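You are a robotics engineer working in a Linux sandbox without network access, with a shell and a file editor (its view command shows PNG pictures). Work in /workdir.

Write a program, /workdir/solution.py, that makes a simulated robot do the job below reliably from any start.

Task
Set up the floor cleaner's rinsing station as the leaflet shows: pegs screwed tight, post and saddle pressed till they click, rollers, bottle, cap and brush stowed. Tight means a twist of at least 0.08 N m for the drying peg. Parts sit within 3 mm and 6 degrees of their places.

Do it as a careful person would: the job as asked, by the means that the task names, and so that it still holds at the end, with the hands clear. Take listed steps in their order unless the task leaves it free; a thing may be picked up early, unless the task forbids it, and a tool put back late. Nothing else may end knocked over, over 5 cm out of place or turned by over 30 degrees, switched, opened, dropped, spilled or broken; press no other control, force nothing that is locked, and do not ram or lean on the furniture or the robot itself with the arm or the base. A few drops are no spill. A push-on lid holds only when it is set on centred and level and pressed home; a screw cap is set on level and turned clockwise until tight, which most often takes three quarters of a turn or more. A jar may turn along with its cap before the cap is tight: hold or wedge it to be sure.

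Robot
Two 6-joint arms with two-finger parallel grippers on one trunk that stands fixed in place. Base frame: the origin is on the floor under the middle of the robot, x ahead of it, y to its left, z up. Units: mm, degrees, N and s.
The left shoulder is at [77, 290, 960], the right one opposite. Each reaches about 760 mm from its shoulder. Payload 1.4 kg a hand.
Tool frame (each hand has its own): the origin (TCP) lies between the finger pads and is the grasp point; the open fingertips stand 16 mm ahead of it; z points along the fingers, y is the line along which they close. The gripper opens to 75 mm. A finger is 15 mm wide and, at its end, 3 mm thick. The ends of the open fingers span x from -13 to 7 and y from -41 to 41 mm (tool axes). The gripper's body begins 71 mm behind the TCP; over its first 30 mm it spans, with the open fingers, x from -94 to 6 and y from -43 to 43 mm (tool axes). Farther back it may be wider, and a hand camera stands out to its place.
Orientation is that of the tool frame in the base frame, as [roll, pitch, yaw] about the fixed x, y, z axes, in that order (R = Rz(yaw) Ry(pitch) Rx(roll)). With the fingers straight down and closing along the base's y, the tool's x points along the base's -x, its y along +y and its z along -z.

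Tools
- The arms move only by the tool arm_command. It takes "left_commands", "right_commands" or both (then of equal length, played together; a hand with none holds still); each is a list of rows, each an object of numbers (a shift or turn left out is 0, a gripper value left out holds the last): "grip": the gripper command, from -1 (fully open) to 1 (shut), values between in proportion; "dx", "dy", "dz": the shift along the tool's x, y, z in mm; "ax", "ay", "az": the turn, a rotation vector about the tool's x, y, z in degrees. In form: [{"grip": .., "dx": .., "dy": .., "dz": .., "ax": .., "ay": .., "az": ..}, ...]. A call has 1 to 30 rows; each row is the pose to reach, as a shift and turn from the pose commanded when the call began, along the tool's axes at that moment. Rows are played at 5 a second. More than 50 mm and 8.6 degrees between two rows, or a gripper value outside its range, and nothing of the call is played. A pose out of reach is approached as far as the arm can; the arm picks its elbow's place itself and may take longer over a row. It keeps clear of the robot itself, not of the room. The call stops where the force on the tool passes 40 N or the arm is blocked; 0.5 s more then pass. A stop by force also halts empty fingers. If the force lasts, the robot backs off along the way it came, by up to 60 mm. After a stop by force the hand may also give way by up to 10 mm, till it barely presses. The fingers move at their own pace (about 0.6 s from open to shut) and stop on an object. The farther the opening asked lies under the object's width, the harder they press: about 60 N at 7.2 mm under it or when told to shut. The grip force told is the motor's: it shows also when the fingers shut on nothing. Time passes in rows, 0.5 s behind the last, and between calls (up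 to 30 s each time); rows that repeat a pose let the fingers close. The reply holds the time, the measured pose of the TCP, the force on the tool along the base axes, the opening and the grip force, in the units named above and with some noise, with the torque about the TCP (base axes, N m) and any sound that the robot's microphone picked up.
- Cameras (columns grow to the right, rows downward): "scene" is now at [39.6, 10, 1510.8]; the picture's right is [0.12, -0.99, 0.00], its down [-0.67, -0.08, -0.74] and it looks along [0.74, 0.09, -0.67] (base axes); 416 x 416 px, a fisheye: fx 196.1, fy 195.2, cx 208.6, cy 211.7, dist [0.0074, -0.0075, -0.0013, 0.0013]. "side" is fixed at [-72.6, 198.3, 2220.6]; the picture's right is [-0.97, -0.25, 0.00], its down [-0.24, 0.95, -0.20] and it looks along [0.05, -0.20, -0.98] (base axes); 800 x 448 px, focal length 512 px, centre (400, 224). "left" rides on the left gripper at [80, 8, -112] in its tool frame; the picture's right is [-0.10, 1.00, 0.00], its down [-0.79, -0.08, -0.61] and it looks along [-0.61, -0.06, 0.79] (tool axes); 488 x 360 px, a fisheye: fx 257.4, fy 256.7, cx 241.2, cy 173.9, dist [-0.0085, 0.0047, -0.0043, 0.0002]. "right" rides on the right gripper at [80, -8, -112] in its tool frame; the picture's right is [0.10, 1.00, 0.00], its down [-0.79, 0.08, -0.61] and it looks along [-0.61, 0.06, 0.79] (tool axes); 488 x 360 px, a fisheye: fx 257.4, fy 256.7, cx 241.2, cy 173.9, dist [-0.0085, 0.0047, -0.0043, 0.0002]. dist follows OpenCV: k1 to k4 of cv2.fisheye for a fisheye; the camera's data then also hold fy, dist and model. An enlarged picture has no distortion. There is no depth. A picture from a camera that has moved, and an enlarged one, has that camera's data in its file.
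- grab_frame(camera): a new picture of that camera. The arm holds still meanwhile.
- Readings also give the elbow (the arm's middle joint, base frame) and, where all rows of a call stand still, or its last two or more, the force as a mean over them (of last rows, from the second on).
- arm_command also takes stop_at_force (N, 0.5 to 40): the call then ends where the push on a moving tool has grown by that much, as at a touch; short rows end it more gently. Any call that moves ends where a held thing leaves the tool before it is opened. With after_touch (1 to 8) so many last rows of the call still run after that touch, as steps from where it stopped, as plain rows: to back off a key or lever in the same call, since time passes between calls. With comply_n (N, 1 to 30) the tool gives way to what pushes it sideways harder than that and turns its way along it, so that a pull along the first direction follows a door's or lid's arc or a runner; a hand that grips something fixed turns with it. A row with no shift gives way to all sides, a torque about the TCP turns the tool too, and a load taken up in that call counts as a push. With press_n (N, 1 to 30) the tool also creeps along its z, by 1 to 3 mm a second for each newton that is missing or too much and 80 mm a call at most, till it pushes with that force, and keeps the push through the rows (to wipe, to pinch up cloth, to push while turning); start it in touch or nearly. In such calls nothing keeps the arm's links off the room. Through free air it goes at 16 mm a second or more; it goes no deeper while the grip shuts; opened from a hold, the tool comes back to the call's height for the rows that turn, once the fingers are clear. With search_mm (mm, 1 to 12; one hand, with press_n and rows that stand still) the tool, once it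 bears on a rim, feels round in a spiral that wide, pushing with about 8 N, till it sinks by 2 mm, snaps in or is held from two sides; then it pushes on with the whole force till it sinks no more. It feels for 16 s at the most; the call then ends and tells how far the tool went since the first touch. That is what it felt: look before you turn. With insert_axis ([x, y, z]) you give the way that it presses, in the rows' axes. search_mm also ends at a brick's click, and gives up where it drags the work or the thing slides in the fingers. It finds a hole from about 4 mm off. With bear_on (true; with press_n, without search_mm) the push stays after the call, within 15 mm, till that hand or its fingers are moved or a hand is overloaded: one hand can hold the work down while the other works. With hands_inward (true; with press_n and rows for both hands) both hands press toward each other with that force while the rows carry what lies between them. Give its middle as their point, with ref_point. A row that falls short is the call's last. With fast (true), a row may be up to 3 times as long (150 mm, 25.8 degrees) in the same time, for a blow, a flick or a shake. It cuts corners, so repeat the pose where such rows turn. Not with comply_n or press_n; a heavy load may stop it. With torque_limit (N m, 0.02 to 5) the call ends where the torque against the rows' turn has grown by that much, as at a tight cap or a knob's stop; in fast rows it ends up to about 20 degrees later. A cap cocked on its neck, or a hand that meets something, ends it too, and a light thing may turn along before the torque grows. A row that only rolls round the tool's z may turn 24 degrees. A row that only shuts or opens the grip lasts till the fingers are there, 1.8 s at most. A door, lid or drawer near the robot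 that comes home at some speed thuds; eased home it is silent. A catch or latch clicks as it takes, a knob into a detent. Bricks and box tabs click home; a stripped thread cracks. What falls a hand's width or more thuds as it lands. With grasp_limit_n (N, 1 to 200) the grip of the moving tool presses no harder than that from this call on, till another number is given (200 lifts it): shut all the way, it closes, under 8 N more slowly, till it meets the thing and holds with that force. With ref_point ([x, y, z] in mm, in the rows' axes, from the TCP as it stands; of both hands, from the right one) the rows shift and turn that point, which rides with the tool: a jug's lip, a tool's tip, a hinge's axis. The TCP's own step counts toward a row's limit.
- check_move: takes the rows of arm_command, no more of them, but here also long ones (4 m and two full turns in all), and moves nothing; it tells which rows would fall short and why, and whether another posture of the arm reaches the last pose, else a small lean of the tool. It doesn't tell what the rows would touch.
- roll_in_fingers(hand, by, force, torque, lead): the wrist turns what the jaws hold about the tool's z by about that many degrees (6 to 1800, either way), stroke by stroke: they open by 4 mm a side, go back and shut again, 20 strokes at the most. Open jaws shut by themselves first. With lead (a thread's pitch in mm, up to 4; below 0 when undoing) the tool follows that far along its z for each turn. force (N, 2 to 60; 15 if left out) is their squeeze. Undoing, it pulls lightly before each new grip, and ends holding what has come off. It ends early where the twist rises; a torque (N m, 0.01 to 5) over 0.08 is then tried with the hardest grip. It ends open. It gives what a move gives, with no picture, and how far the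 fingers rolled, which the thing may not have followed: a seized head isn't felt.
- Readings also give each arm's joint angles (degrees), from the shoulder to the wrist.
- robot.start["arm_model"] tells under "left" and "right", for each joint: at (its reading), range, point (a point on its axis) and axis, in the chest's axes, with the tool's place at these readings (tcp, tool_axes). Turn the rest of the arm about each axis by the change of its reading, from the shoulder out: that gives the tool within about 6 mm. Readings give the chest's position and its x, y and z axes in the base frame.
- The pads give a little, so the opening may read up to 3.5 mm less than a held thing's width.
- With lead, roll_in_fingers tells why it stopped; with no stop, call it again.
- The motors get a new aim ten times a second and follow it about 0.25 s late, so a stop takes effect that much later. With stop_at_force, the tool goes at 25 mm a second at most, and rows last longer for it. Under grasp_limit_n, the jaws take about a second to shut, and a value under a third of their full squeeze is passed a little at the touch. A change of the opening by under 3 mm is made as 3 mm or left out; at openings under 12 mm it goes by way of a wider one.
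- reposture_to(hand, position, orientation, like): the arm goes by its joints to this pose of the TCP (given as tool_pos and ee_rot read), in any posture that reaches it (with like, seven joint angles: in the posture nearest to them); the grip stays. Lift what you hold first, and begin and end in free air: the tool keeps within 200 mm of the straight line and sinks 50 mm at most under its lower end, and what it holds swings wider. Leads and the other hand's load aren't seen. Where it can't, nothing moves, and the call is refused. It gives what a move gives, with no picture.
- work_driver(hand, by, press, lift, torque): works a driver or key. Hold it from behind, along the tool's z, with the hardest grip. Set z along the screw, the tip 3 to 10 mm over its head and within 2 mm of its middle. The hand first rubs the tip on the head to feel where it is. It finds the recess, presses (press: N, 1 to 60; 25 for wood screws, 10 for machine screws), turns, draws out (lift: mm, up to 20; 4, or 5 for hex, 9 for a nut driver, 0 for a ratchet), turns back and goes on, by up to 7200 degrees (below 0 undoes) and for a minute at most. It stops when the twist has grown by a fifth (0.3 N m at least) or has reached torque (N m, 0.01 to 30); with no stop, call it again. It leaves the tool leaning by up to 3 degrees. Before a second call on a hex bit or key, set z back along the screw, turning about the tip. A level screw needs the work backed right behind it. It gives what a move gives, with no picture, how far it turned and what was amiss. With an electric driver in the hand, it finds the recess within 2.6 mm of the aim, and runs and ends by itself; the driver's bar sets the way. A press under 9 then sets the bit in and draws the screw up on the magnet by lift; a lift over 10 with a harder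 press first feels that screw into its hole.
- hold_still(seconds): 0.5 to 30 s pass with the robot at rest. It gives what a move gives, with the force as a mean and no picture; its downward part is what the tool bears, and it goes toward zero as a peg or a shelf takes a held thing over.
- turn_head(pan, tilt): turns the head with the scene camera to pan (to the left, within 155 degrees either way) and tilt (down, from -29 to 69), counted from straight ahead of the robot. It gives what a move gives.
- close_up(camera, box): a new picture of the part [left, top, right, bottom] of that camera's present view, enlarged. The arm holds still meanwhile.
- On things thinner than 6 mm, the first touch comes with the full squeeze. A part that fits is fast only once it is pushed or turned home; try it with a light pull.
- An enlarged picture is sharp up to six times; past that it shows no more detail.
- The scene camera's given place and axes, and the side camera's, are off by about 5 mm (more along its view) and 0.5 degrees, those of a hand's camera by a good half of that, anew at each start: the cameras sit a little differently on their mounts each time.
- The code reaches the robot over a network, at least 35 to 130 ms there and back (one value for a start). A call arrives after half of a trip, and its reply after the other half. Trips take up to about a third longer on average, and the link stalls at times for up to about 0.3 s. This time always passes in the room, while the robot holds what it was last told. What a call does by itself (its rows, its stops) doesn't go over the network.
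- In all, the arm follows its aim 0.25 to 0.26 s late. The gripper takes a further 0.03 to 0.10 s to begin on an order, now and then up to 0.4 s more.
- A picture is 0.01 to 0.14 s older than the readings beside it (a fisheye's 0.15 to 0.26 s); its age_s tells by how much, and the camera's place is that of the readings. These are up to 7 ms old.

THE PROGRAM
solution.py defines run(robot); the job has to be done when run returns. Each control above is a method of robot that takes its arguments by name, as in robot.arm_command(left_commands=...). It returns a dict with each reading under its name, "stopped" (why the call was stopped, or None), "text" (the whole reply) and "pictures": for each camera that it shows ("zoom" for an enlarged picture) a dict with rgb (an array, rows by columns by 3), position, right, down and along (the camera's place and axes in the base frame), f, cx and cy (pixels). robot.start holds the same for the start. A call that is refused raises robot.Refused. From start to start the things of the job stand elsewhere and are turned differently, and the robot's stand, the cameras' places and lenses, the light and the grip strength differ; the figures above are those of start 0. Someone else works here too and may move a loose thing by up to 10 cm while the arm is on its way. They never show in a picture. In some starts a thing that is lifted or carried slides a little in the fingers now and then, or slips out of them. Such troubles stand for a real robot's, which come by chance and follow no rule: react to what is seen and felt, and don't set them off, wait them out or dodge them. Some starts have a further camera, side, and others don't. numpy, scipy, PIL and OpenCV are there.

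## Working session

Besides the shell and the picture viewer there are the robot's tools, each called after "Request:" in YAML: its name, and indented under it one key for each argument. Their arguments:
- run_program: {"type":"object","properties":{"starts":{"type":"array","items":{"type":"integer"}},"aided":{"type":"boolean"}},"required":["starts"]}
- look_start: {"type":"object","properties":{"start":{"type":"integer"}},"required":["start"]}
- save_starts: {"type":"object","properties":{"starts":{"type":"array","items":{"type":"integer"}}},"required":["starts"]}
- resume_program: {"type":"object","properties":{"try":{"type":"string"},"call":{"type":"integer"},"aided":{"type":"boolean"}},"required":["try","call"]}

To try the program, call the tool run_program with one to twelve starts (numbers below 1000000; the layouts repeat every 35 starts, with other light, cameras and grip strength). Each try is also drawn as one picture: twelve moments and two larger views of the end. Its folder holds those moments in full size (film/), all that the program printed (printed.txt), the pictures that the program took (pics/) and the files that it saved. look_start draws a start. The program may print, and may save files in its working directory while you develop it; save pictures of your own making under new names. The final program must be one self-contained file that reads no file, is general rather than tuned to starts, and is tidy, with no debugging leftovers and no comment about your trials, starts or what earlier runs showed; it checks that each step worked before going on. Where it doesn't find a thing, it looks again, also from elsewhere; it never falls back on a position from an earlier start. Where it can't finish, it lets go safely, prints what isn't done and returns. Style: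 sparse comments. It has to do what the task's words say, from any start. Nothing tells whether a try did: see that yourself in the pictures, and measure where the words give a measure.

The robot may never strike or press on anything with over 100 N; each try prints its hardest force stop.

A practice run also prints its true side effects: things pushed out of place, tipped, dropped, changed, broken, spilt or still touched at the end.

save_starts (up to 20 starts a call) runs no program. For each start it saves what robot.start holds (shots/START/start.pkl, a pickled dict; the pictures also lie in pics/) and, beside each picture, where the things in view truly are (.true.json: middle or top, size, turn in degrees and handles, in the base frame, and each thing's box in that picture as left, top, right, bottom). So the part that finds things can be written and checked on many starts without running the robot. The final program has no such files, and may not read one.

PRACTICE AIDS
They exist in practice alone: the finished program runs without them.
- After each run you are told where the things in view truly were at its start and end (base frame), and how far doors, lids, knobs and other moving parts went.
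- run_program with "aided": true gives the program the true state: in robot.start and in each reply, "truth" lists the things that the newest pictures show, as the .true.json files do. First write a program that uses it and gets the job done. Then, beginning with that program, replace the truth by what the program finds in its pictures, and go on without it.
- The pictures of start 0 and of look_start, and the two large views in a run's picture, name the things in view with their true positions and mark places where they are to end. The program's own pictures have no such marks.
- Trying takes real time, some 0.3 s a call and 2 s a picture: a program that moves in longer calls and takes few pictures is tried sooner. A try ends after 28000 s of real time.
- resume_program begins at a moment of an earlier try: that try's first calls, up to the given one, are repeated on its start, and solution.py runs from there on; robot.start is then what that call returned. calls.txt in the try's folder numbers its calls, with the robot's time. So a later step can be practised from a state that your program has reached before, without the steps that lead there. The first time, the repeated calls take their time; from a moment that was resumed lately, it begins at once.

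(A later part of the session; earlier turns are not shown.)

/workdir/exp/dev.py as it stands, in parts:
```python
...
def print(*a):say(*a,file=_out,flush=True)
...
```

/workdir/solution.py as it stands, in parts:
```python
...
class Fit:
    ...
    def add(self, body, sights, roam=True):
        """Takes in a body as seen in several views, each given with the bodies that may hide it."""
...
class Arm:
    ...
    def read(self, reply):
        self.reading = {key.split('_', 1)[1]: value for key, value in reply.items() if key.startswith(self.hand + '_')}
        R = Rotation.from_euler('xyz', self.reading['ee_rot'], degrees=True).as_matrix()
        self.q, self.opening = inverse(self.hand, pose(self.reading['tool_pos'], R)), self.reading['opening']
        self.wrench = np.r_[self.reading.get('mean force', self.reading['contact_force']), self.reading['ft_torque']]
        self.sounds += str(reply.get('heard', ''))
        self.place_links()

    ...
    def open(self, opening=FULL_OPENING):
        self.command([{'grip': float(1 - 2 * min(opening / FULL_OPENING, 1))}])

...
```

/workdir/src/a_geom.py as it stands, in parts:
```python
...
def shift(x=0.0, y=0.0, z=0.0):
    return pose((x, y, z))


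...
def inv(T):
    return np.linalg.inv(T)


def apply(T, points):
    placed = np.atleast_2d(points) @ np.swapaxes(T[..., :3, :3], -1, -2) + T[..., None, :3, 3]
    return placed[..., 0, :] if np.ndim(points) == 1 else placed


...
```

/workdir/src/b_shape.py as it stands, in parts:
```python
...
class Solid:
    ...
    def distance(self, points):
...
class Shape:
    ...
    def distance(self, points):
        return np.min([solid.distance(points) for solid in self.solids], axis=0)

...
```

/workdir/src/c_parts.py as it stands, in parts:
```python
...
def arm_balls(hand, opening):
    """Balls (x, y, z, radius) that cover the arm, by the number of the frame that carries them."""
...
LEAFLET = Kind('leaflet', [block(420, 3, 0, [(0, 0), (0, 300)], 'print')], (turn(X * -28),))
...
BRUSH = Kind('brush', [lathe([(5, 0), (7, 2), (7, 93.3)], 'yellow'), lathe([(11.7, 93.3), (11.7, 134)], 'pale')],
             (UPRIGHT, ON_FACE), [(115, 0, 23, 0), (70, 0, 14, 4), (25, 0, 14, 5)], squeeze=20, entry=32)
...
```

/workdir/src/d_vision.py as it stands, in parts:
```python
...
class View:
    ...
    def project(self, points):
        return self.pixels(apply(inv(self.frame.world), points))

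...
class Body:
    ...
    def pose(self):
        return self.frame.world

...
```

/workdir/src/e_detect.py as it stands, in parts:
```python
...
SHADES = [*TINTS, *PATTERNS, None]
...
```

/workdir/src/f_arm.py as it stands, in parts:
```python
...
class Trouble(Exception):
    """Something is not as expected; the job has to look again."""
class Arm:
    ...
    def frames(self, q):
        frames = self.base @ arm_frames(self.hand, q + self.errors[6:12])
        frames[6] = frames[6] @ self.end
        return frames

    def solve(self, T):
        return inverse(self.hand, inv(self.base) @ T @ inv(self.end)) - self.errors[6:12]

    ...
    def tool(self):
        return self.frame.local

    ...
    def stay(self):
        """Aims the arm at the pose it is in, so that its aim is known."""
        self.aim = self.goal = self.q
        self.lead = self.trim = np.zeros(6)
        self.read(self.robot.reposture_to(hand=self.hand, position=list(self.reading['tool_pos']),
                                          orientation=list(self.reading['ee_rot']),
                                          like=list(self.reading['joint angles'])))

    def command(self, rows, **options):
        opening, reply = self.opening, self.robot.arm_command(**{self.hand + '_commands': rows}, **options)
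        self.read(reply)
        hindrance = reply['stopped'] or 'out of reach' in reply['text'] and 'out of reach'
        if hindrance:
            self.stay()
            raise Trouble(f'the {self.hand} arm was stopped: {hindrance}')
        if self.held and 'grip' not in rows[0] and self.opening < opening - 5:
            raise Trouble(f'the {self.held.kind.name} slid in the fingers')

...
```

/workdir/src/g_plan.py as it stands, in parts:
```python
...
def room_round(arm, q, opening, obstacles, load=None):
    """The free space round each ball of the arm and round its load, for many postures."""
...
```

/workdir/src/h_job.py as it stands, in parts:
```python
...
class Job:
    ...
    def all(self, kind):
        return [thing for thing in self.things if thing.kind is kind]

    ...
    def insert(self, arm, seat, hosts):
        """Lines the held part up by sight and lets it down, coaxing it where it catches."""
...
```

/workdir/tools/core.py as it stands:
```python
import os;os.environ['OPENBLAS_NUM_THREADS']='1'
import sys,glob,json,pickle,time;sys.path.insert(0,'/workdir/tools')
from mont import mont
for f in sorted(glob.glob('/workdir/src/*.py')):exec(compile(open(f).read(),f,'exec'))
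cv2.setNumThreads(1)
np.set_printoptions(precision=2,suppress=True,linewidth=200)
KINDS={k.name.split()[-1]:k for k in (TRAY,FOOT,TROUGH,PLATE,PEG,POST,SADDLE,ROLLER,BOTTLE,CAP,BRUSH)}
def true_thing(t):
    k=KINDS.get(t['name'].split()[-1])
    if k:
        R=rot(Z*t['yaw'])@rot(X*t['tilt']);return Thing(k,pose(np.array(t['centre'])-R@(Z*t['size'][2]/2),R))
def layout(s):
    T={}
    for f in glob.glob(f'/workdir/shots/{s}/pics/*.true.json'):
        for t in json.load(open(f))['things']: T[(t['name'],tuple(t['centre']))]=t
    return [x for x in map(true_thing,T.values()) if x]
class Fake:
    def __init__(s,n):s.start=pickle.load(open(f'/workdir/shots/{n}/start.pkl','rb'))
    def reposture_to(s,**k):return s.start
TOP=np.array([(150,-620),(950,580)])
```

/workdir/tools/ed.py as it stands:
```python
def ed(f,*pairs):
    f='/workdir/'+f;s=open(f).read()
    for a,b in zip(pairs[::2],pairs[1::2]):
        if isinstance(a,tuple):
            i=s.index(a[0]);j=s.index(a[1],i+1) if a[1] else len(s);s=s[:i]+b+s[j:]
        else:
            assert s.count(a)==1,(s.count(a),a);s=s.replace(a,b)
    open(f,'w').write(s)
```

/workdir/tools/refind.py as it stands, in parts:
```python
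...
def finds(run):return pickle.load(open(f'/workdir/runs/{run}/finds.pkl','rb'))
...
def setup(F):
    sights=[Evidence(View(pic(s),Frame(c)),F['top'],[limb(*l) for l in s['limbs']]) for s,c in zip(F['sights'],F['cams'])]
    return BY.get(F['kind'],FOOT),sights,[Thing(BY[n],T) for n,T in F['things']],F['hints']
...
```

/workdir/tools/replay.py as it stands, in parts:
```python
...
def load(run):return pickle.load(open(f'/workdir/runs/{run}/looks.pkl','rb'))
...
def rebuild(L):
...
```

View /workdir/v/a.png

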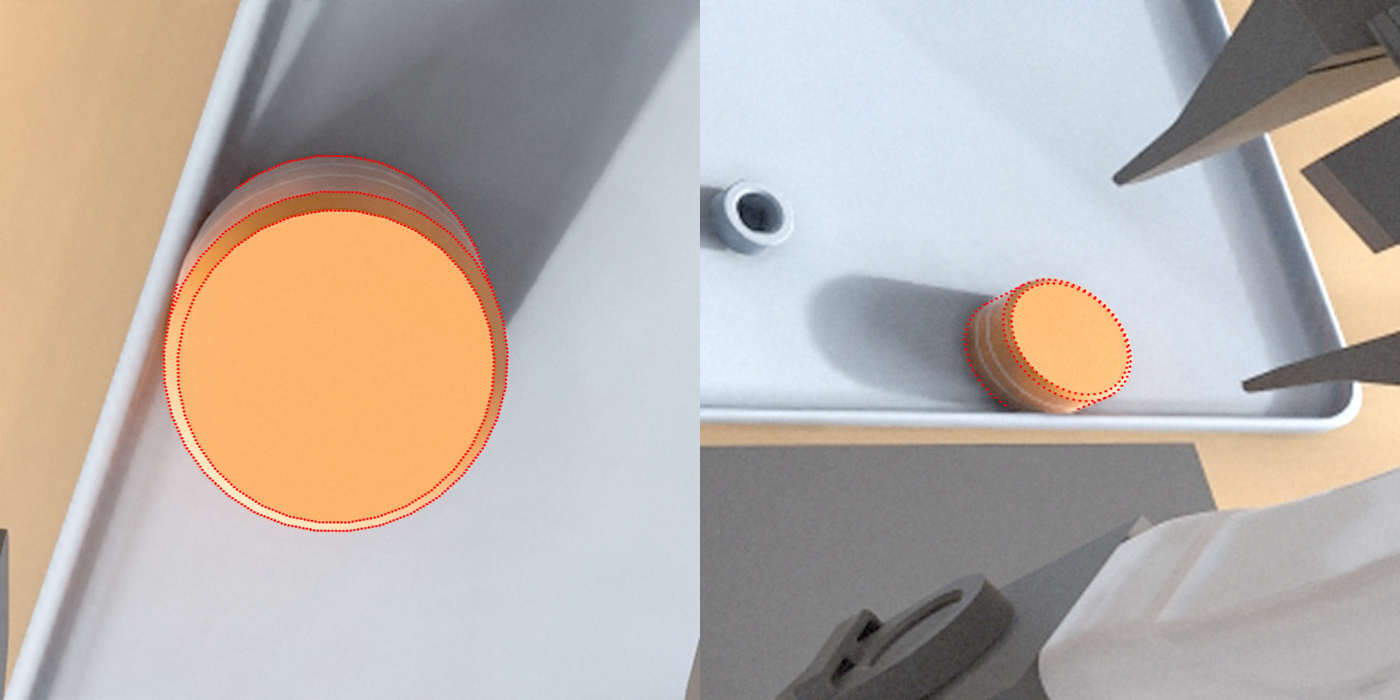

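```bash
cd /workdir && cat > /tmp/s.py <<'E'
import sys;sys.path.insert(0,'/workdir/tools')
from replay import *
LL=load('022_start121');job,arm,part,hosts=rebuild(LL[58]);br=job.all(BRUSH)
print(arm.tool,arm.opening,br[0].pose[:3,3])
B=np.vstack(list(arm_balls(arm.hand,arm.opening).values()))
for z in (0,20,40,65):
    q=arm.solve(arm.tool@shift(z=z));r=room_round(arm,q[None],arm.opening,br)[0];fr=arm.frames(q)
    d=br[0].shape.distance(apply(inv(br[0].pose),apply(fr[6],arm_balls(arm.hand,55)[6][:,:3])))-arm_balls(arm.hand,55)[6][:,3]
    print(z,d.min(),B[d.argmin()],'brush top in tool',apply(inv(fr[6]),apply(br[0].pose,[0,0,134.])))
E
./py /tmp/s.py
```

```text
[[  -0.25    0.97   -0.05  213.94]
 [   0.95    0.25    0.17 -482.89]
 [   0.18   -0.     -0.98  832.73]
 [   0.      0.      0.      1.  ]] 55.0 [ 358.12 -478.92  744.41]
0 71.59345272103654 [-30.   42.5 -58.   15. ] brush top in tool [-23.06 140.29 -51.24]
20 71.25652277266877 [-30.   42.5 -58.   15. ] brush top in tool [-23.06 140.29 -71.24]
40 71.25367427385382 [-30.   42.5 -58.   15. ] brush top in tool [-23.06 140.29 -91.24]
65 73.16817953941992 [-30.   42.5 -58.   15. ] brush top in tool [ -23.06  140.29 -116.24]
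```

```bash
cd /workdir && cat > /tmp/e.py <<'E'
import sys;sys.path.insert(0,'/workdir/tools')
from ed import ed
ed('src/f_arm.py','''        hindrance = reply['stopped'] or 'out of reach' in reply['text'] and 'out of reach'
        if hindrance:
            self.stay()
            raise Trouble(f'the {self.hand} arm was stopped: {hindrance}')
        if self.held and 'grip' not in rows[0] and self.opening < opening - 5:
''','''        moving = 'grip' not in rows[0]
        if reply['stopped'] or moving and 'out of reach' in reply['text']:
            self.stay()
            raise Trouble(reply['stopped'] or f'the {self.hand} arm fell short of its aim')
        if self.held and moving and self.opening < opening - 5:
''')
E
./py /tmp/e.py; cat > /tmp/s.py <<'E'
import sys;sys.path.insert(0,'/workdir/tools')
from refind import *
FF=finds('022_start120');kind,sights,things,hints=setup(FF[22]);v=sights[0].view
L=[t for t in things if t.kind is LEAFLET][0]
g=np.dstack([*np.meshgrid(np.arange(-215,215,.28),np.arange(305,-5,-.28))]);P=np.dstack([g[...,0],0*g[...,0],g[...,1]])
im=cv2.remap(v.rgb[...,::-1],*np.float32(v.project(apply(L.pose,P))).transpose(2,0,1),cv2.INTER_CUBIC)
cv2.imwrite('/workdir/v/a.png',im)
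E
./py /tmp/s.py
```

```text
(no output)
```

View /workdir/v/a.png

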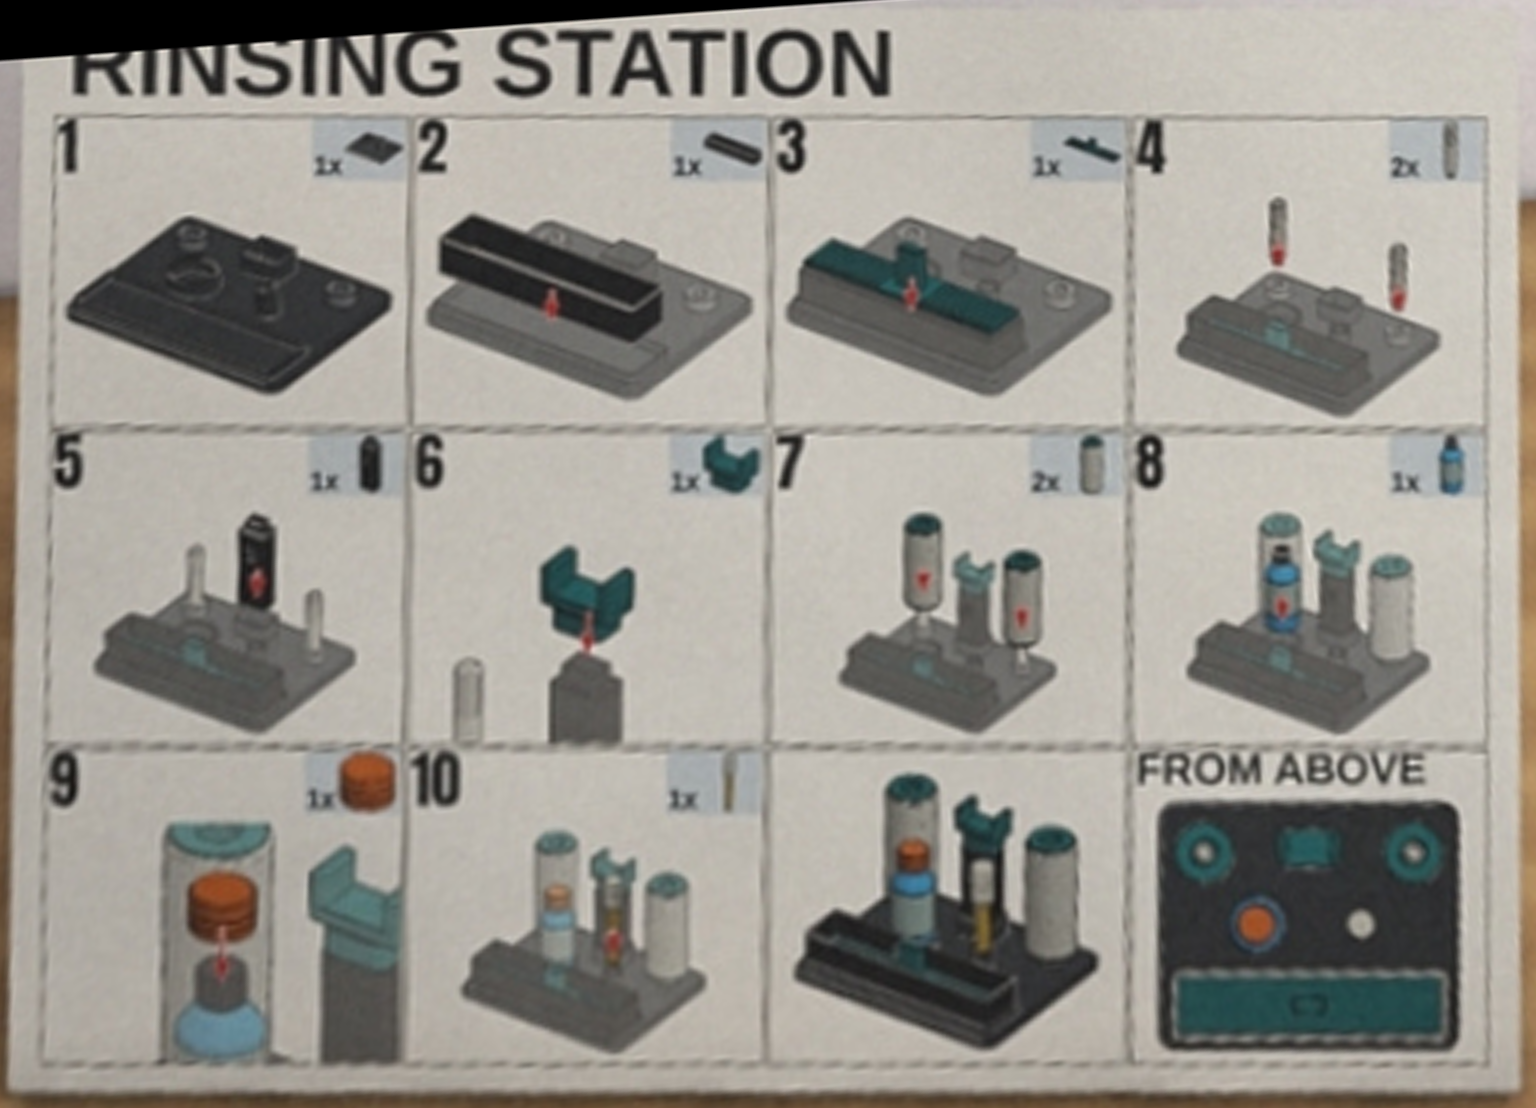

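```bash
cd /workdir && cat > tools/final.sh <<'E'
#!/bin/sh
cd /workdir; cat src/*.py | grep -v '# DEV$' > solution.py; python3 -m py_compile solution.py; wc solution.py
E
chmod +x tools/final.sh; tools/final.sh; awk 'length>122{print FILENAME":"NR": "length": "$0}' solution.py; cat > /tmp/u.py <<'E'
import ast,re,collections
s=open('/workdir/solution.py').read();t=ast.parse(s)
loads=collections.Counter();defs=set()
for n in ast.walk(t):
    if isinstance(n,ast.Name):(loads.update([n.id]) if isinstance(n.ctx,ast.Load) else defs.add(n.id))
    elif isinstance(n,ast.Attribute):(loads.update([n.attr]) if isinstance(n.ctx,ast.Load) else defs.add(n.attr))
    elif isinstance(n,(ast.FunctionDef,ast.ClassDef)):defs.add(n.name)
    elif isinstance(n,ast.arg):defs.add(n.arg)
print('unused',sorted(d for d in defs if not loads[d]))
E
./py /tmp/u.py; grep -n "print(\|truth\|open(\|pickle" solution.py
```

```text
 1865 11364 94127 solution.py
solution.py:818: 132:     return (weights.mean() * shape.area / shape.bulk, np.float32(points[k]), [SHADES.index(tint) for tint in shape.tints[faces[k]]],
solution.py:1433: 123:         """Measures a part, its hosts and the hands together. Of several spreads, a wider one has to fit clearly better."""
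unused ['_', 'run']
1158:    def open(self, opening=FULL_OPENING):
1469:        arm.open()
1612:        arm.open(opening_for(grasp.width))
1630:        arm.open(opening_for(arm.opening))
1737:            arm.open(width + 14)
1832:                print('Looking again:', trouble)
1865:    print(f'Not done: {undone}' if undone else 'The rinsing station is set up.')
```

```bash
cd /workdir && cat > /tmp/e.py <<'E'
import sys;sys.path.insert(0,'/workdir/tools')
from ed import ed
ed('src/e_detect.py','''    return (weights.mean() * shape.area / shape.bulk, np.float32(points[k]), [SHADES.index(tint) for tint in shape.tints[faces[k]]],
''','''    shades = [SHADES.index(tint) for tint in shape.tints[faces[k]]]
    return (weights.mean() * shape.area / shape.bulk, np.float32(points[k]), shades,
''')
ed('src/h_job.py',"Of several spreads, a wider one has to fit clearly better.","A wider spread has to fit clearly better to count.")
E
./py /tmp/e.py; tools/final.sh; cp solution.py /workdir/exp/final_v1.py
```

```text
 1866 11366 94139 solution.py
```

Request:
run_program:
  starts: [20,21,22,23,24,25,26,27,28,29]

```text
start 20: the program ran to its end; ended at 1329 s after 835 calls; force stops 0; side effects: none; picture: runs/023_start20/film.png
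truly, at the start (base frame, mm): station foot middle [338.0, 62.0, 765.0], turned 179.0 degrees; rinsing trough middle [231.0, 389.0, 765.0], turned -88.0 degrees; scrubbing plate middle [323.0, 391.0, 770.0], turned -88.0 degrees; long roller middle [505.0, -160.0, 813.0], turned -57.0 degrees; long roller middle [448.0, -305.0, 813.0], turned -142.0 degrees; small floor wash bottle middle [418.0, -203.0, 803.0], turned 174.0 degrees; measuring cap middle [338.0, -228.0, 755.0], turned 78.0 degrees; cleaning brush middle [384.0, -320.0, 811.0], turned -89.0 degrees; parking post middle [436.0, 340.0, 807.0], turned -88.0 degrees; parking saddle middle [475.0, 422.0, 760.0], turned 97.0 degrees; drying peg middle [275.0, -182.0, 790.0], turned -89.0 degrees; drying peg middle [276.0, -248.0, 790.0], turned -89.0 degrees; parts tray middle [382.0, -270.0, 752.0], turned -89.0 degrees; parts tray middle [349.0, 392.0, 746.0], turned -88.0 degrees; leaflet middle [666.0, 169.0, 873.0], turned -87.0 degrees
truly, at the end (base frame, mm): station foot middle [338.0, 62.0, 765.0], turned 179.0 degrees; rinsing trough middle [340.0, 130.0, 779.0], turned 179.0 degrees; scrubbing plate middle [340.0, 129.0, 788.0], turned 179.0 degrees; long roller middle [246.0, 0.0, 842.0], turned -47.0 degrees; long roller middle [429.0, -3.0, 842.0], turned -113.0 degrees; small floor wash bottle middle [385.0, 59.0, 817.0], turned -104.0 degrees; measuring cap middle [386.0, 58.0, 870.0], turned 73.0 degrees; cleaning brush middle [292.0, 61.0, 825.0], turned -24.0 degrees; parking post middle [337.0, -6.0, 821.0], turned 179.0 degrees; parking saddle middle [337.0, -6.0, 893.0], turned -1.0 degrees; drying peg middle [429.0, -4.0, 806.0], turned -104.0 degrees; drying peg middle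 [245.0, 0.0, 806.0], turned -23.0 degrees; parts tray middle [349.0, 392.0, 746.0], turned -88.0 degrees; parts tray middle [382.0, -270.0, 752.0], turned -89.0 degrees
The rinsing station is set up.

start 21: the program ran to its end; ended at 1410 s after 895 calls; force stops 0; side effects: none; picture: runs/023_start21/film.png
truly, at the start (base frame, mm): station foot middle [464.0, -78.0, 765.0], turned -172.0 degrees; rinsing trough middle [392.0, 235.0, 765.0], turned -90.0 degrees; scrubbing plate middle [484.0, 235.0, 770.0], turned -90.0 degrees; long roller middle [614.0, -333.0, 813.0], turned 65.0 degrees; long roller middle [567.0, -482.0, 813.0], turned 31.0 degrees; small floor wash bottle middle [470.0, -365.0, 803.0], turned -140.0 degrees; measuring cap middle [390.0, -446.0, 755.0], turned 5.0 degrees; cleaning brush middle [498.0, -451.0, 811.0], turned -97.0 degrees; parking post middle [641.0, 271.0, 759.0], turned 4.0 degrees; parking saddle middle [579.0, 256.0, 760.0], turned -105.0 degrees; drying peg middle [409.0, -299.0, 790.0], turned -97.0 degrees; drying peg middle [400.0, -365.0, 790.0], turned -97.0 degrees; parts tray middle [510.0, 235.0, 746.0], turned -90.0 degrees; parts tray middle [502.0, -402.0, 752.0], turned -97.0 degrees
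truly, at the end (base frame, mm): station foot middle [463.0, -79.0, 765.0], turned -173.0 degrees; rinsing trough middle [454.0, -11.0, 779.0], turned 7.0 degrees; scrubbing plate middle [455.0, -12.0, 788.0], turned -172.0 degrees; long roller middle [381.0, -153.0, 842.0], turned 94.0 degrees; long roller middle [563.0, -130.0, 842.0], turned 70.0 degrees; small floor wash bottle middle [509.0, -76.0, 817.0], turned -173.0 degrees; measuring cap middle [510.0, -76.0, 870.0], turned 21.0 degrees; cleaning brush middle [418.0, -86.0, 825.0], turned -50.0 degrees; parking post middle [472.0, -146.0, 821.0], turned 8.0 degrees; parking saddle middle [472.0, -146.0, 893.0], turned 8.0 degrees; drying peg middle [380.0, -154.0, 806.0], turned -78.0 degrees; drying peg middle [562.0, -130.0, 806.0], turned -58.0 degrees
The rinsing station is set up.

start 22: the program ran to its end; ended at 1430 s after 837 calls; force stops 0; side effects: none; picture: runs/023_start22/film.png
truly, at the start (base frame, mm): station foot middle [307.0, 7.0, 765.0], turned -85.0 degrees; rinsing trough middle [221.0, 318.0, 765.0], turned -85.0 degrees; scrubbing plate middle [337.0, 308.0, 770.0], turned -76.0 degrees; long roller middle [479.0, -208.0, 813.0], turned 71.0 degrees; long roller middle [482.0, -344.0, 813.0], turned 7.0 degrees; small floor wash bottle middle [344.0, -293.0, 803.0], turned -124.0 degrees; measuring cap middle [247.0, -365.0, 755.0], turned 0.0 degrees; cleaning brush middle [379.0, -363.0, 811.0], turned -86.0 degrees; parking post middle [458.0, 317.0, 759.0], turned -4.0 degrees; parking saddle middle [567.0, 269.0, 756.0], turned 19.0 degrees; drying peg middle [263.0, -230.0, 790.0], turned -86.0 degrees; drying peg middle [267.0, -296.0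, 790.0], turned -86.0 degrees; parts tray middle [374.0, -313.0, 752.0], turned -86.0 degrees; parts tray middle [338.0, 327.0, 746.0], turned -85.0 degrees
truly, at the end (base frame, mm): station foot middle [307.0, 8.0, 765.0], turned -85.0 degrees; rinsing trough middle [240.0, 1.0, 779.0], turned -85.0 degrees; scrubbing plate middle [241.0, 1.0, 788.0], turned -85.0 degrees; long roller middle [363.0, 104.0, 842.0], turned 114.0 degrees; long roller middle [380.0, -78.0, 842.0], turned 52.0 degrees; small floor wash bottle middle [305.0, 53.0, 817.0], turned -54.0 degrees; measuring cap middle [306.0, 54.0, 870.0], turned 123.0 degrees; cleaning brush middle [314.0, -38.0, 825.0], turned -24.0 degrees; parking post middle [375.0, 14.0, 821.0], turned 95.0 degrees; parking saddle middle [375.0, 14.0, 893.0], turned 95.0 degrees; drying peg middle [363.0, 105.0, 806.0], turned -88.0 degrees; drying peg middle [379.0, -78.0, 806.0], turned -15.0 degrees; parts tray middle [338.0, 327.0, 746.0], turned -85.0 degrees; parts tray middle [373.0, -313.0, 752.0], turned -86.0 degrees
The rinsing station is set up.

start 23: the program ran to its end; ended at 1377 s after 852 calls; force stops 0; side effects: none; picture: runs/023_start23/film.png
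truly, at the start (base frame, mm): station foot middle [402.0, 50.0, 765.0], turned 158.0 degrees; rinsing trough middle [288.0, 393.0, 765.0], turned -90.0 degrees; scrubbing plate middle [380.0, 393.0, 770.0], turned -90.0 degrees; long roller middle [529.0, -177.0, 813.0], turned -129.0 degrees; long roller middle [520.0, -303.0, 813.0], turned 100.0 degrees; small floor wash bottle middle [440.0, -200.0, 803.0], turned -123.0 degrees; measuring cap middle [330.0, -303.0, 755.0], turned 5.0 degrees; cleaning brush middle [413.0, -323.0, 811.0], turned -92.0 degrees; parking post middle [531.0, 348.0, 807.0], turned -168.0 degrees; parking saddle middle [529.0, 420.0, 760.0], turned 100.0 degrees; drying peg middle [310.0, -181.0, 790.0], turned -92.0 degrees; drying peg middle [308.0, -247.0, 790.0], turned -92.0 degrees; parts tray middle [412.0, -273.0, 752.0], turned -92.0 degrees; parts tray middle [406.0, 393.0, 746.0], turned -90.0 degrees; leaflet middle [704.0, -42.0, 873.0], turned -89.0 degrees
truly, at the end (base frame, mm): station foot middle [402.0, 50.0, 765.0], turned 158.0 degrees; rinsing trough middle [427.0, 113.0, 779.0], turned 158.0 degrees; scrubbing plate middle [427.0, 112.0, 788.0], turned 158.0 degrees; long roller middle [292.0, 25.0, 842.0], turned -99.0 degrees; long roller middle [464.0, -44.0, 842.0], turned 118.0 degrees; small floor wash bottle middle [444.0, 31.0, 817.0], turned -159.0 degrees; measuring cap middle [444.0, 32.0, 870.0], turned 65.0 degrees; cleaning brush middle [358.0, 66.0, 825.0], turned -46.0 degrees; parking post middle [376.0, -13.0, 821.0], turned 159.0 degrees; parking saddle middle [376.0, -13.0, 893.0], turned -22.0 degrees; drying peg middle [292.0, 25.0, 806.0], turned -76.0 degrees; drying peg middle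 [463.0, -44.0, 806.0], turned -114.0 degrees; parts tray middle [406.0, 393.0, 746.0], turned -90.0 degrees
Looking again: stopped in row 1 (left hand): the held thing left the tool; the commanded pose is now the measured one
The rinsing station is set up.

start 24: the program ran to its end; ended at 1453 s after 911 calls; force stops 0; side effects: none; picture: runs/023_start24/film.png
truly, at the start (base frame, mm): station foot middle [475.0, 57.0, 765.0], turned 167.0 degrees; rinsing trough middle [338.0, 349.0, 765.0], turned -88.0 degrees; scrubbing plate middle [430.0, 352.0, 770.0], turned -88.0 degrees; long roller middle [541.0, -134.0, 813.0], turned -163.0 degrees; long roller middle [582.0, -294.0, 813.0], turned 167.0 degrees; small floor wash bottle middle [448.0, -228.0, 803.0], turned -62.0 degrees; measuring cap middle [360.0, -281.0, 755.0], turned 24.0 degrees; cleaning brush middle [450.0, -292.0, 811.0], turned -88.0 degrees; parking post middle [593.0, 292.0, 759.0], turned -4.0 degrees; parking saddle middle [584.0, 406.0, 760.0], turned 67.0 degrees; drying peg middle [338.0, -156.0, 790.0], turned -88.0 degrees; drying peg middle [340.0, -222.0, 790.0], turned -88.0 degrees; parts tray middle [446.0, -242.0, 752.0], turned -88.0 degrees; parts tray middle [456.0, 353.0, 746.0], turned -88.0 degrees
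truly, at the end (base frame, mm): station foot middle [475.0, 57.0, 765.0], turned 167.0 degrees; rinsing trough middle [489.0, 123.0, 779.0], turned 167.0 degrees; scrubbing plate middle [490.0, 123.0, 788.0], turned 167.0 degrees; long roller middle [551.0, -25.0, 842.0], turned -162.0 degrees; long roller middle [372.0, 15.0, 842.0], turned -151.0 degrees; small floor wash bottle middle [519.0, 44.0, 817.0], turned -82.0 degrees; measuring cap middle [519.0, 44.0, 870.0], turned 16.0 degrees; cleaning brush middle [430.0, 65.0, 825.0], turned -67.0 degrees; parking post middle [460.0, -9.0, 821.0], turned -12.0 degrees; parking saddle middle [460.0, -9.0, 893.0], turned -13.0 degrees; drying peg middle [550.0, -26.0, 806.0], turned -100.0 degrees; drying peg middle [371.0, 15.0, 806.0], turned -69.0 degrees
The rinsing station is set up.

start 25: the program ran to its end; ended at 1431 s after 864 calls; force stops 0; side effects: none; picture: runs/023_start25/film.png
truly, at the start (base frame, mm): station foot middle [455.0, 44.0, 765.0], turned -94.0 degrees; rinsing trough middle [384.0, 365.0, 765.0], turned -90.0 degrees; scrubbing plate middle [476.0, 365.0, 770.0], turned -90.0 degrees; long roller middle [629.0, -227.0, 813.0], turned -95.0 degrees; long roller middle [620.0, -337.0, 813.0], turned -95.0 degrees; small floor wash bottle middle [547.0, -264.0, 803.0], turned -138.0 degrees; measuring cap middle [382.0, -341.0, 755.0], turned 30.0 degrees; cleaning brush middle [515.0, -323.0, 811.0], turned -95.0 degrees; parking post middle [630.0, 298.0, 759.0], turned -167.0 degrees; parking saddle middle [578.0, 384.0, 760.0], turned -161.0 degrees; drying peg middle [419.0, -175.0, 790.0], turned -95.0 degrees; drying peg middle [414.0, -241.0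, 790.0], turned -95.0 degrees; parts tray middle [502.0, 365.0, 746.0], turned -90.0 degrees; parts tray middle [517.0, -273.0, 752.0], turned -95.0 degrees
truly, at the end (base frame, mm): station foot middle [455.0, 45.0, 765.0], turned -93.0 degrees; rinsing trough middle [388.0, 49.0, 779.0], turned 87.0 degrees; scrubbing plate middle [389.0, 48.0, 788.0], turned -93.0 degrees; long roller middle [514.0, -51.0, 842.0], turned -68.0 degrees; long roller middle [525.0, 132.0, 842.0], turned -95.0 degrees; small floor wash bottle middle [461.0, 91.0, 817.0], turned -86.0 degrees; measuring cap middle [461.0, 91.0, 870.0], turned 105.0 degrees; cleaning brush middle [454.0, -1.0, 825.0], turned -66.0 degrees; parking post middle [523.0, 41.0, 821.0], turned 86.0 degrees; parking saddle middle [523.0, 41.0, 893.0], turned 86.0 degrees; drying peg middle [513.0, -51.0, 806.0], turned -83.0 degrees; drying peg middle [524.0, 133.0, 806.0], turned -61.0 degrees; parts tray middle [501.0, 365.0, 746.0], turned -90.0 degrees
Looking again: the scrubbing plate is not where it was
The rinsing station is set up.

start 26: the program ran to its end; ended at 1293 s after 802 calls; force stops 0; side effects: none; picture: runs/023_start26/film.png
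truly, at the start (base frame, mm): station foot middle [403.0, 63.0, 765.0], turned -5.0 degrees; rinsing trough middle [294.0, 374.0, 765.0], turned -93.0 degrees; scrubbing plate middle [386.0, 370.0, 770.0], turned -93.0 degrees; long roller middle [649.0, -240.0, 809.0], turned -59.0 degrees; long roller middle [496.0, -296.0, 813.0], turned 33.0 degrees; small floor wash bottle middle [403.0, -243.0, 803.0], turned 14.0 degrees; measuring cap middle [278.0, -348.0, 755.0], turned 118.0 degrees; cleaning brush middle [402.0, -315.0, 811.0], turned -90.0 degrees; parking post middle [542.0, 314.0, 807.0], turned 74.0 degrees; parking saddle middle [543.0, 384.0, 760.0], turned -148.0 degrees; drying peg middle [295.0, -175.0, 790.0], turned -90.0 degrees; drying peg middle [295.0, -241.0, 790.0], turned -90.0 degrees; parts tray middle [400.0, -265.0, 752.0], turned -90.0 degrees; parts tray middle [411.0, 369.0, 746.0], turned -93.0 degrees
truly, at the end (base frame, mm): station foot middle [403.0, 62.0, 765.0], turned -5.0 degrees; rinsing trough middle [397.0, -6.0, 779.0], turned 175.0 degrees; scrubbing plate middle [398.0, -6.0, 788.0], turned 174.0 degrees; long roller middle [501.0, 118.0, 842.0], turned -52.0 degrees; long roller middle [318.0, 135.0, 842.0], turned 100.0 degrees; small floor wash bottle middle [357.0, 69.0, 817.0], turned -103.0 degrees; measuring cap middle [358.0, 69.0, 870.0], turned 93.0 degrees; cleaning brush middle [449.0, 60.0, 825.0], turned -37.0 degrees; parking post middle [409.0, 130.0, 821.0], turned -5.0 degrees; parking saddle middle [409.0, 130.0, 893.0], turned -5.0 degrees; drying peg middle [500.0, 117.0, 806.0], turned -56.0 degrees; drying peg middle [317.0, 134.0, 806.0], turned -79.0 degrees; parts tray middle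 [412.0, 369.0, 746.0], turned -93.0 degrees; parts tray middle [400.0, -265.0, 752.0], turned -90.0 degrees
The rinsing station is set up.

start 27: the program ran to its end; ended at 1386 s after 836 calls; force stops 0; side effects: none; picture: runs/023_start27/film.png
truly, at the start (base frame, mm): station foot middle [355.0, 33.0, 765.0], turned -91.0 degrees; rinsing trough middle [261.0, 328.0, 765.0], turned -89.0 degrees; scrubbing plate middle [353.0, 329.0, 770.0], turned -89.0 degrees; long roller middle [476.0, -165.0, 813.0], turned 65.0 degrees; long roller middle [488.0, -288.0, 813.0], turned -59.0 degrees; small floor wash bottle middle [327.0, -235.0, 803.0], turned 52.0 degrees; measuring cap middle [236.0, -300.0, 755.0], turned 79.0 degrees; cleaning brush middle [361.0, -311.0, 811.0], turned -91.0 degrees; parking post middle [499.0, 319.0, 759.0], turned 174.0 degrees; parking saddle middle [448.0, 386.0, 767.0], turned -89.0 degrees; drying peg middle [256.0, -169.0, 790.0], turned -91.0 degrees; drying peg middle [255.0, -235.0, 790.0], turned -91.0 degrees; parts tray middle [360.0, -261.0, 752.0], turned -91.0 degrees; parts tray middle [379.0, 330.0, 746.0], turned -89.0 degrees; leaflet middle [692.0, 67.0, 873.0], turned -82.0 degrees
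truly, at the end (base frame, mm): station foot middle [355.0, 34.0, 765.0], turned -91.0 degrees; rinsing trough middle [287.0, 34.0, 779.0], turned 90.0 degrees; scrubbing plate middle [287.0, 34.0, 788.0], turned 89.0 degrees; long roller middle [421.0, 125.0, 842.0], turned 109.0 degrees; long roller middle [419.0, -59.0, 842.0], turned -14.0 degrees; small floor wash bottle middle [358.0, 81.0, 817.0], turned -180.0 degrees; measuring cap middle [359.0, 81.0, 870.0], turned -165.0 degrees; cleaning brush middle [356.0, -12.0, 825.0], turned 6.0 degrees; parking post middle [423.0, 33.0, 821.0], turned 89.0 degrees; parking saddle middle [423.0, 33.0, 893.0], turned -91.0 degrees; drying peg middle [418.0, -59.0, 806.0], turned -25.0 degrees; drying peg middle [420.0, 125.0, 806.0], turned -46.0 degrees; parts tray middle [379.0, 330.0, 746.0], turned -89.0 degrees; parts tray middle [359.0, -261.0, 752.0], turned -91.0 degrees
The rinsing station is set up.

start 28: the program ran to its end; ended at 1509 s after 896 calls; force stops 0; side effects: none; picture: runs/023_start28/film.png
truly, at the start (base frame, mm): station foot middle [464.0, -9.0, 765.0], turned 175.0 degrees; rinsing trough middle [342.0, 324.0, 765.0], turned -91.0 degrees; scrubbing plate middle [434.0, 322.0, 770.0], turned -91.0 degrees; long roller middle [544.0, -202.0, 813.0], turned -68.0 degrees; long roller middle [561.0, -365.0, 813.0], turned -93.0 degrees; small floor wash bottle middle [406.0, -273.0, 803.0], turned 177.0 degrees; measuring cap middle [397.0, -335.0, 755.0], turned 58.0 degrees; cleaning brush middle [456.0, -354.0, 811.0], turned -93.0 degrees; parking post middle [515.0, 253.0, 759.0], turned -133.0 degrees; parking saddle middle [584.0, 331.0,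 760.0], turned -164.0 degrees; drying peg middle [357.0, -208.0, 790.0], turned -93.0 degrees; drying peg middle [353.0, -274.0, 790.0], turned -93.0 degrees; parts tray middle [460.0, 321.0, 746.0], turned -91.0 degrees; parts tray middle [457.0, -304.0, 752.0], turned -93.0 degrees
truly, at the end (base frame, mm): station foot middle [463.0, -8.0, 765.0], turned 175.0 degrees; rinsing trough middle [470.0, 60.0, 779.0], turned 175.0 degrees; scrubbing plate middle [470.0, 60.0, 788.0], turned 175.0 degrees; long roller middle [549.0, -79.0, 842.0], turned 67.0 degrees; long roller middle [366.0, -62.0, 842.0], turned -65.0 degrees; small floor wash bottle middle [509.0, -14.0, 817.0], turned 155.0 degrees; measuring cap middle [510.0, -15.0, 870.0], turned 117.0 degrees; cleaning brush middle [417.0, -6.0, 825.0], turned -8.0 degrees; parking post middle [457.0, -75.0, 821.0], turned -4.0 degrees; parking saddle middle [457.0, -75.0, 893.0], turned -6.0 degrees; drying peg middle [365.0, -63.0, 806.0], turned -77.0 degrees; drying peg middle [549.0, -80.0, 806.0], turned -91.0 degrees; parts tray middle [460.0, 321.0, 746.0], turned -91.0 degrees
Looking again: stopped in row 5 (right hand): the held thing left the tool; the commanded pose is now the measured one
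The rinsing station is set up.

start 29: the program ran to its end; ended at 1302 s after 806 calls; force stops 0; side effects: none; picture: runs/023_start29/film.png
truly, at the start (base frame, mm): station foot middle [389.0, 41.0, 765.0], turned 10.0 degrees; rinsing trough middle [283.0, 398.0, 765.0], turned -91.0 degrees; scrubbing plate middle [375.0, 396.0, 770.0], turned -91.0 degrees; long roller middle [503.0, -247.0, 813.0], turned 18.0 degrees; long roller middle [475.0, -347.0, 813.0], turned 20.0 degrees; small floor wash bottle middle [406.0, -198.0, 803.0], turned -93.0 degrees; measuring cap middle [426.0, -257.0, 755.0], turned 100.0 degrees; cleaning brush middle [400.0, -310.0, 811.0], turned -93.0 degrees; parking post middle [538.0, 423.0, 759.0], turned -3.0 degrees; parking saddle middle [475.0, 408.0, 760.0], turned 102.0 degrees; drying peg middle [301.0, -164.0, 790.0], turned -93.0 degrees; drying peg middle [297.0, -230.0, 790.0], turned -93.0 degrees; parts tray middle [401.0, -260.0, 752.0], turned -93.0 degrees; parts tray middle [401.0, 395.0, 746.0], turned -91.0 degrees; leaflet middle [709.0, 86.0, 873.0], turned -84.0 degrees
truly, at the end (base frame, mm): station foot middle [389.0, 42.0, 765.0], turned 10.0 degrees; rinsing trough middle [401.0, -25.0, 779.0], turned -170.0 degrees; scrubbing plate middle [401.0, -25.0, 788.0], turned -170.0 degrees; long roller middle [469.0, 121.0, 842.0], turned 52.0 degrees; long roller middle [288.0, 89.0, 842.0], turned 64.0 degrees; small floor wash bottle middle [343.0, 37.0, 817.0], turned -146.0 degrees; measuring cap middle [345.0, 37.0, 870.0], turned 115.0 degrees; cleaning brush middle [434.0, 52.0, 825.0], turned -49.0 degrees; parking post middle [377.0, 109.0, 821.0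], turned 10.0 degrees; parking saddle middle [377.0, 109.0, 893.0], turned 10.0 degrees; drying peg middle [468.0, 121.0, 806.0], turned -49.0 degrees; drying peg middle [287.0, 89.0, 806.0], turned -66.0 degrees; parts tray middle [401.0, 395.0, 746.0], turned -91.0 degrees
The rinsing station is set up.
```

```bash
cd /workdir && cmp solution.py exp/final_v1.py && echo same && ls runs | tail -12 && cat tools/sum.sh && wc -l solution.py
```

```text
same
022_start123
022_start124
023_start20
023_start21
023_start22
023_start23
023_start24
023_start25
023_start26
023_start27
023_start28
023_start29
#!/bin/sh
for d in /workdir/runs/$1_start*; do echo "== $(basename $d)"; awk '/^STEP/{s=$2} /Looking again|VERDICT|DROP|survey:| NO |heard: *[^ s]|Traceback|Error|Not done/{print s": "$0}' $d/dev.txt | cut -c1-${2:-150}; done
1866 solution.py
```

```bash
cd /workdir && for s in 23 25 28; do echo == $s; cat runs/023_start$s/printed.txt; ls runs/023_start$s; done
```

```text
== 23
Looking again: stopped in row 1 (left hand): the held thing left the tool; the commanded pose is now the measured one
The rinsing station is set up.
calls.txt
film
film.png
pics
printed.txt
solution.py
== 25
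Looking again: the scrubbing plate is not where it was
The rinsing station is set up.
calls.txt
film
film.png
pics
printed.txt
solution.py
== 28
Looking again: stopped in row 5 (right hand): the held thing left the tool; the commanded pose is now the measured one
The rinsing station is set up.
calls.txt
film
film.png
pics
printed.txt
solution.py
```

View /workdir/runs/023_start23/film.png

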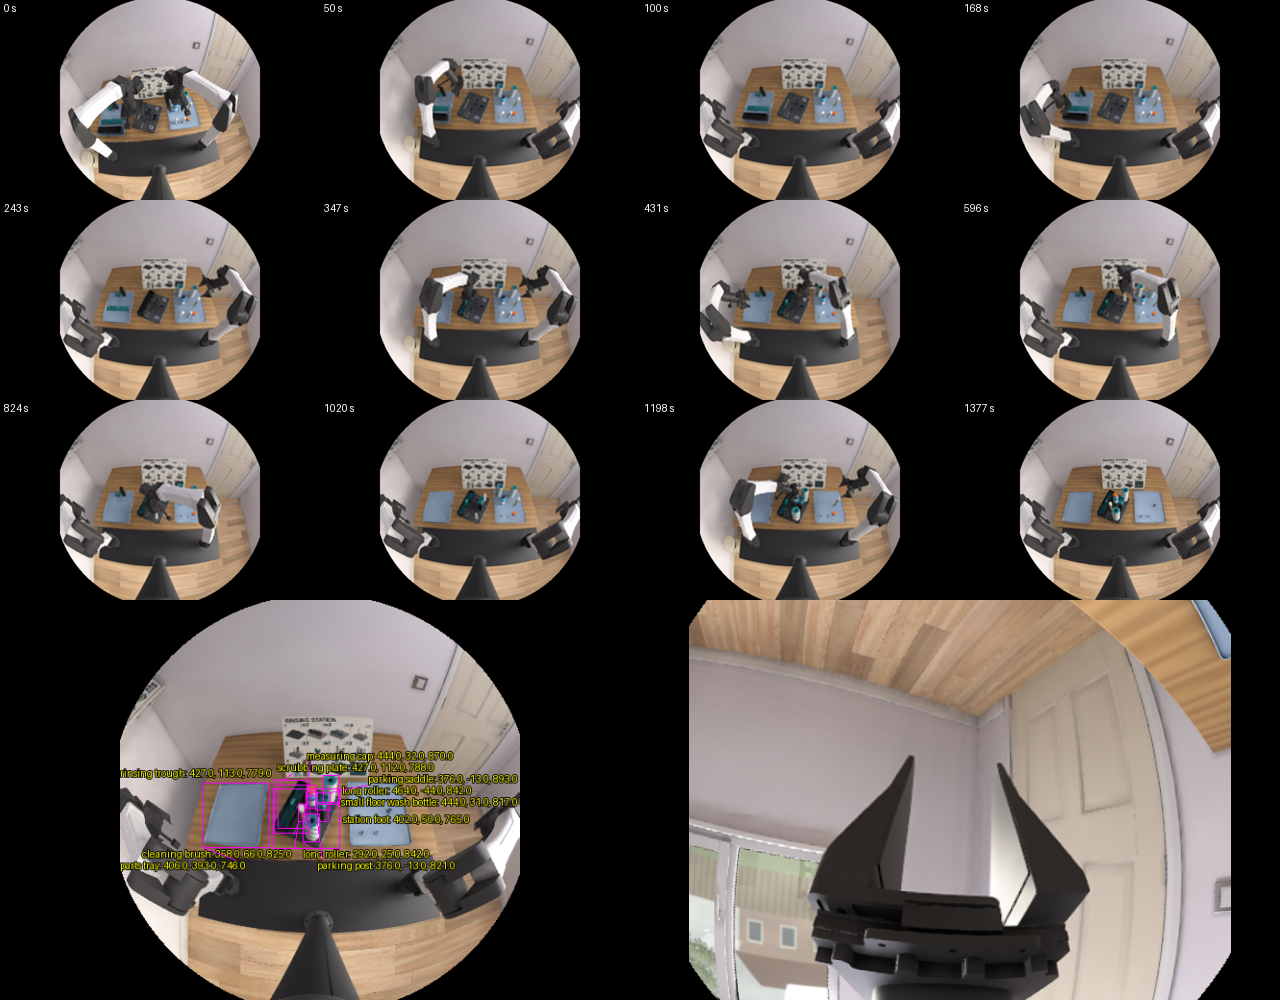

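View /workdir/runs/023_start28/film.png

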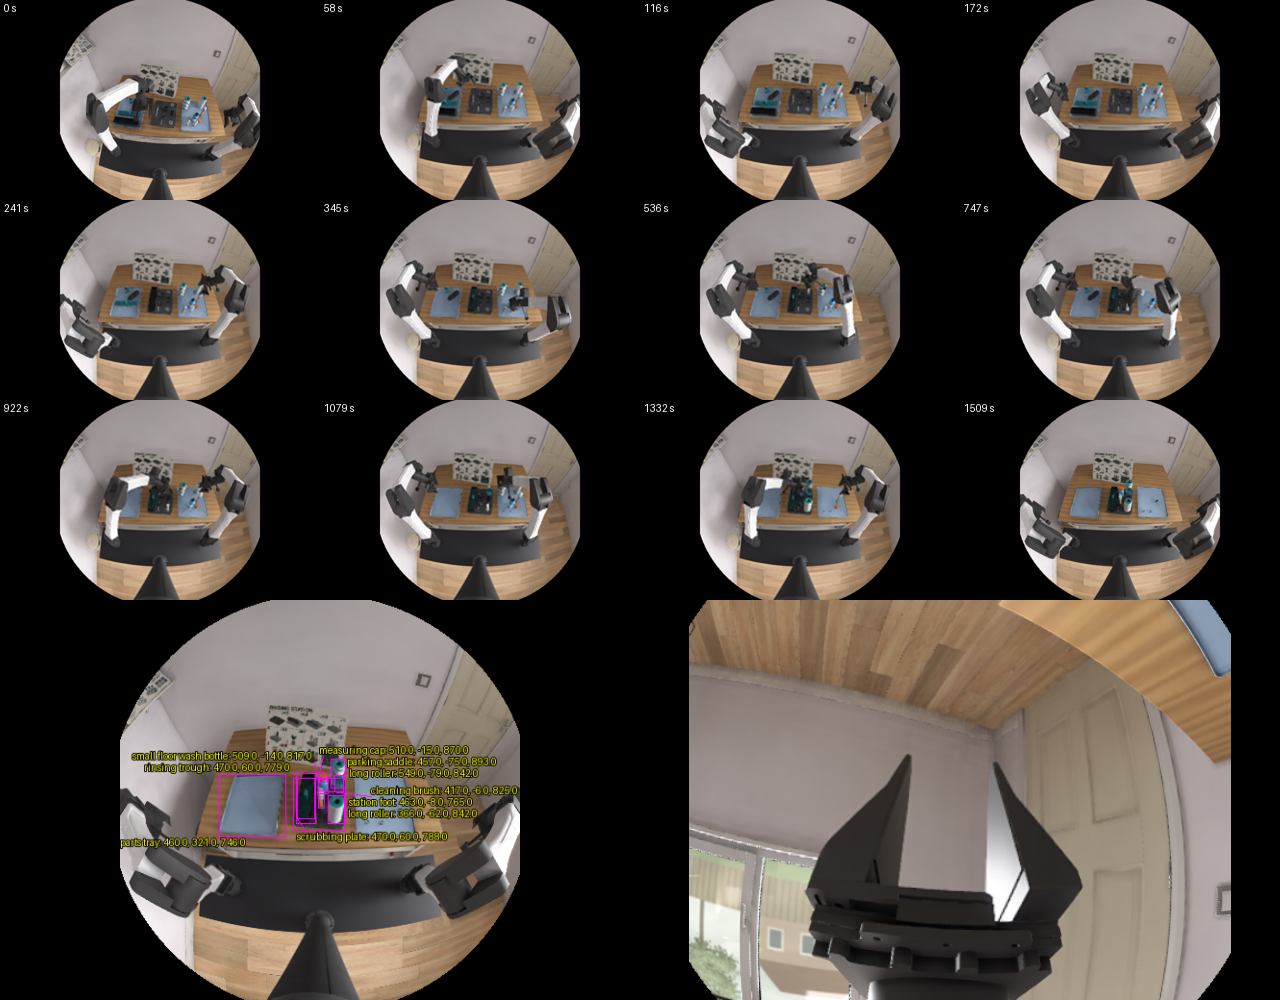

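```bash
cd /workdir && cmp solution.py runs/023_start23/solution.py && echo same; for s in 23 28; do echo == $s; head -5 runs/023_start$s/calls.txt | cut -c1-200; wc -l runs/023_start$s/calls.txt; grep -n -i "left the tool" runs/023_start$s/calls.txt | cut -c1-250; done
```

```text
same
== 23
1 0.8 s reposture_to
2 1.5 s reposture_to
3 5.9 s arm_command
4 9.9 s arm_command
5 11.1 s turn_head
852 runs/023_start23/calls.txt
== 28
1 0.8 s reposture_to
2 1.6 s reposture_to
3 5.9 s arm_command
4 9.4 s arm_command
5 10.6 s turn_head
896 runs/023_start28/calls.txt
```

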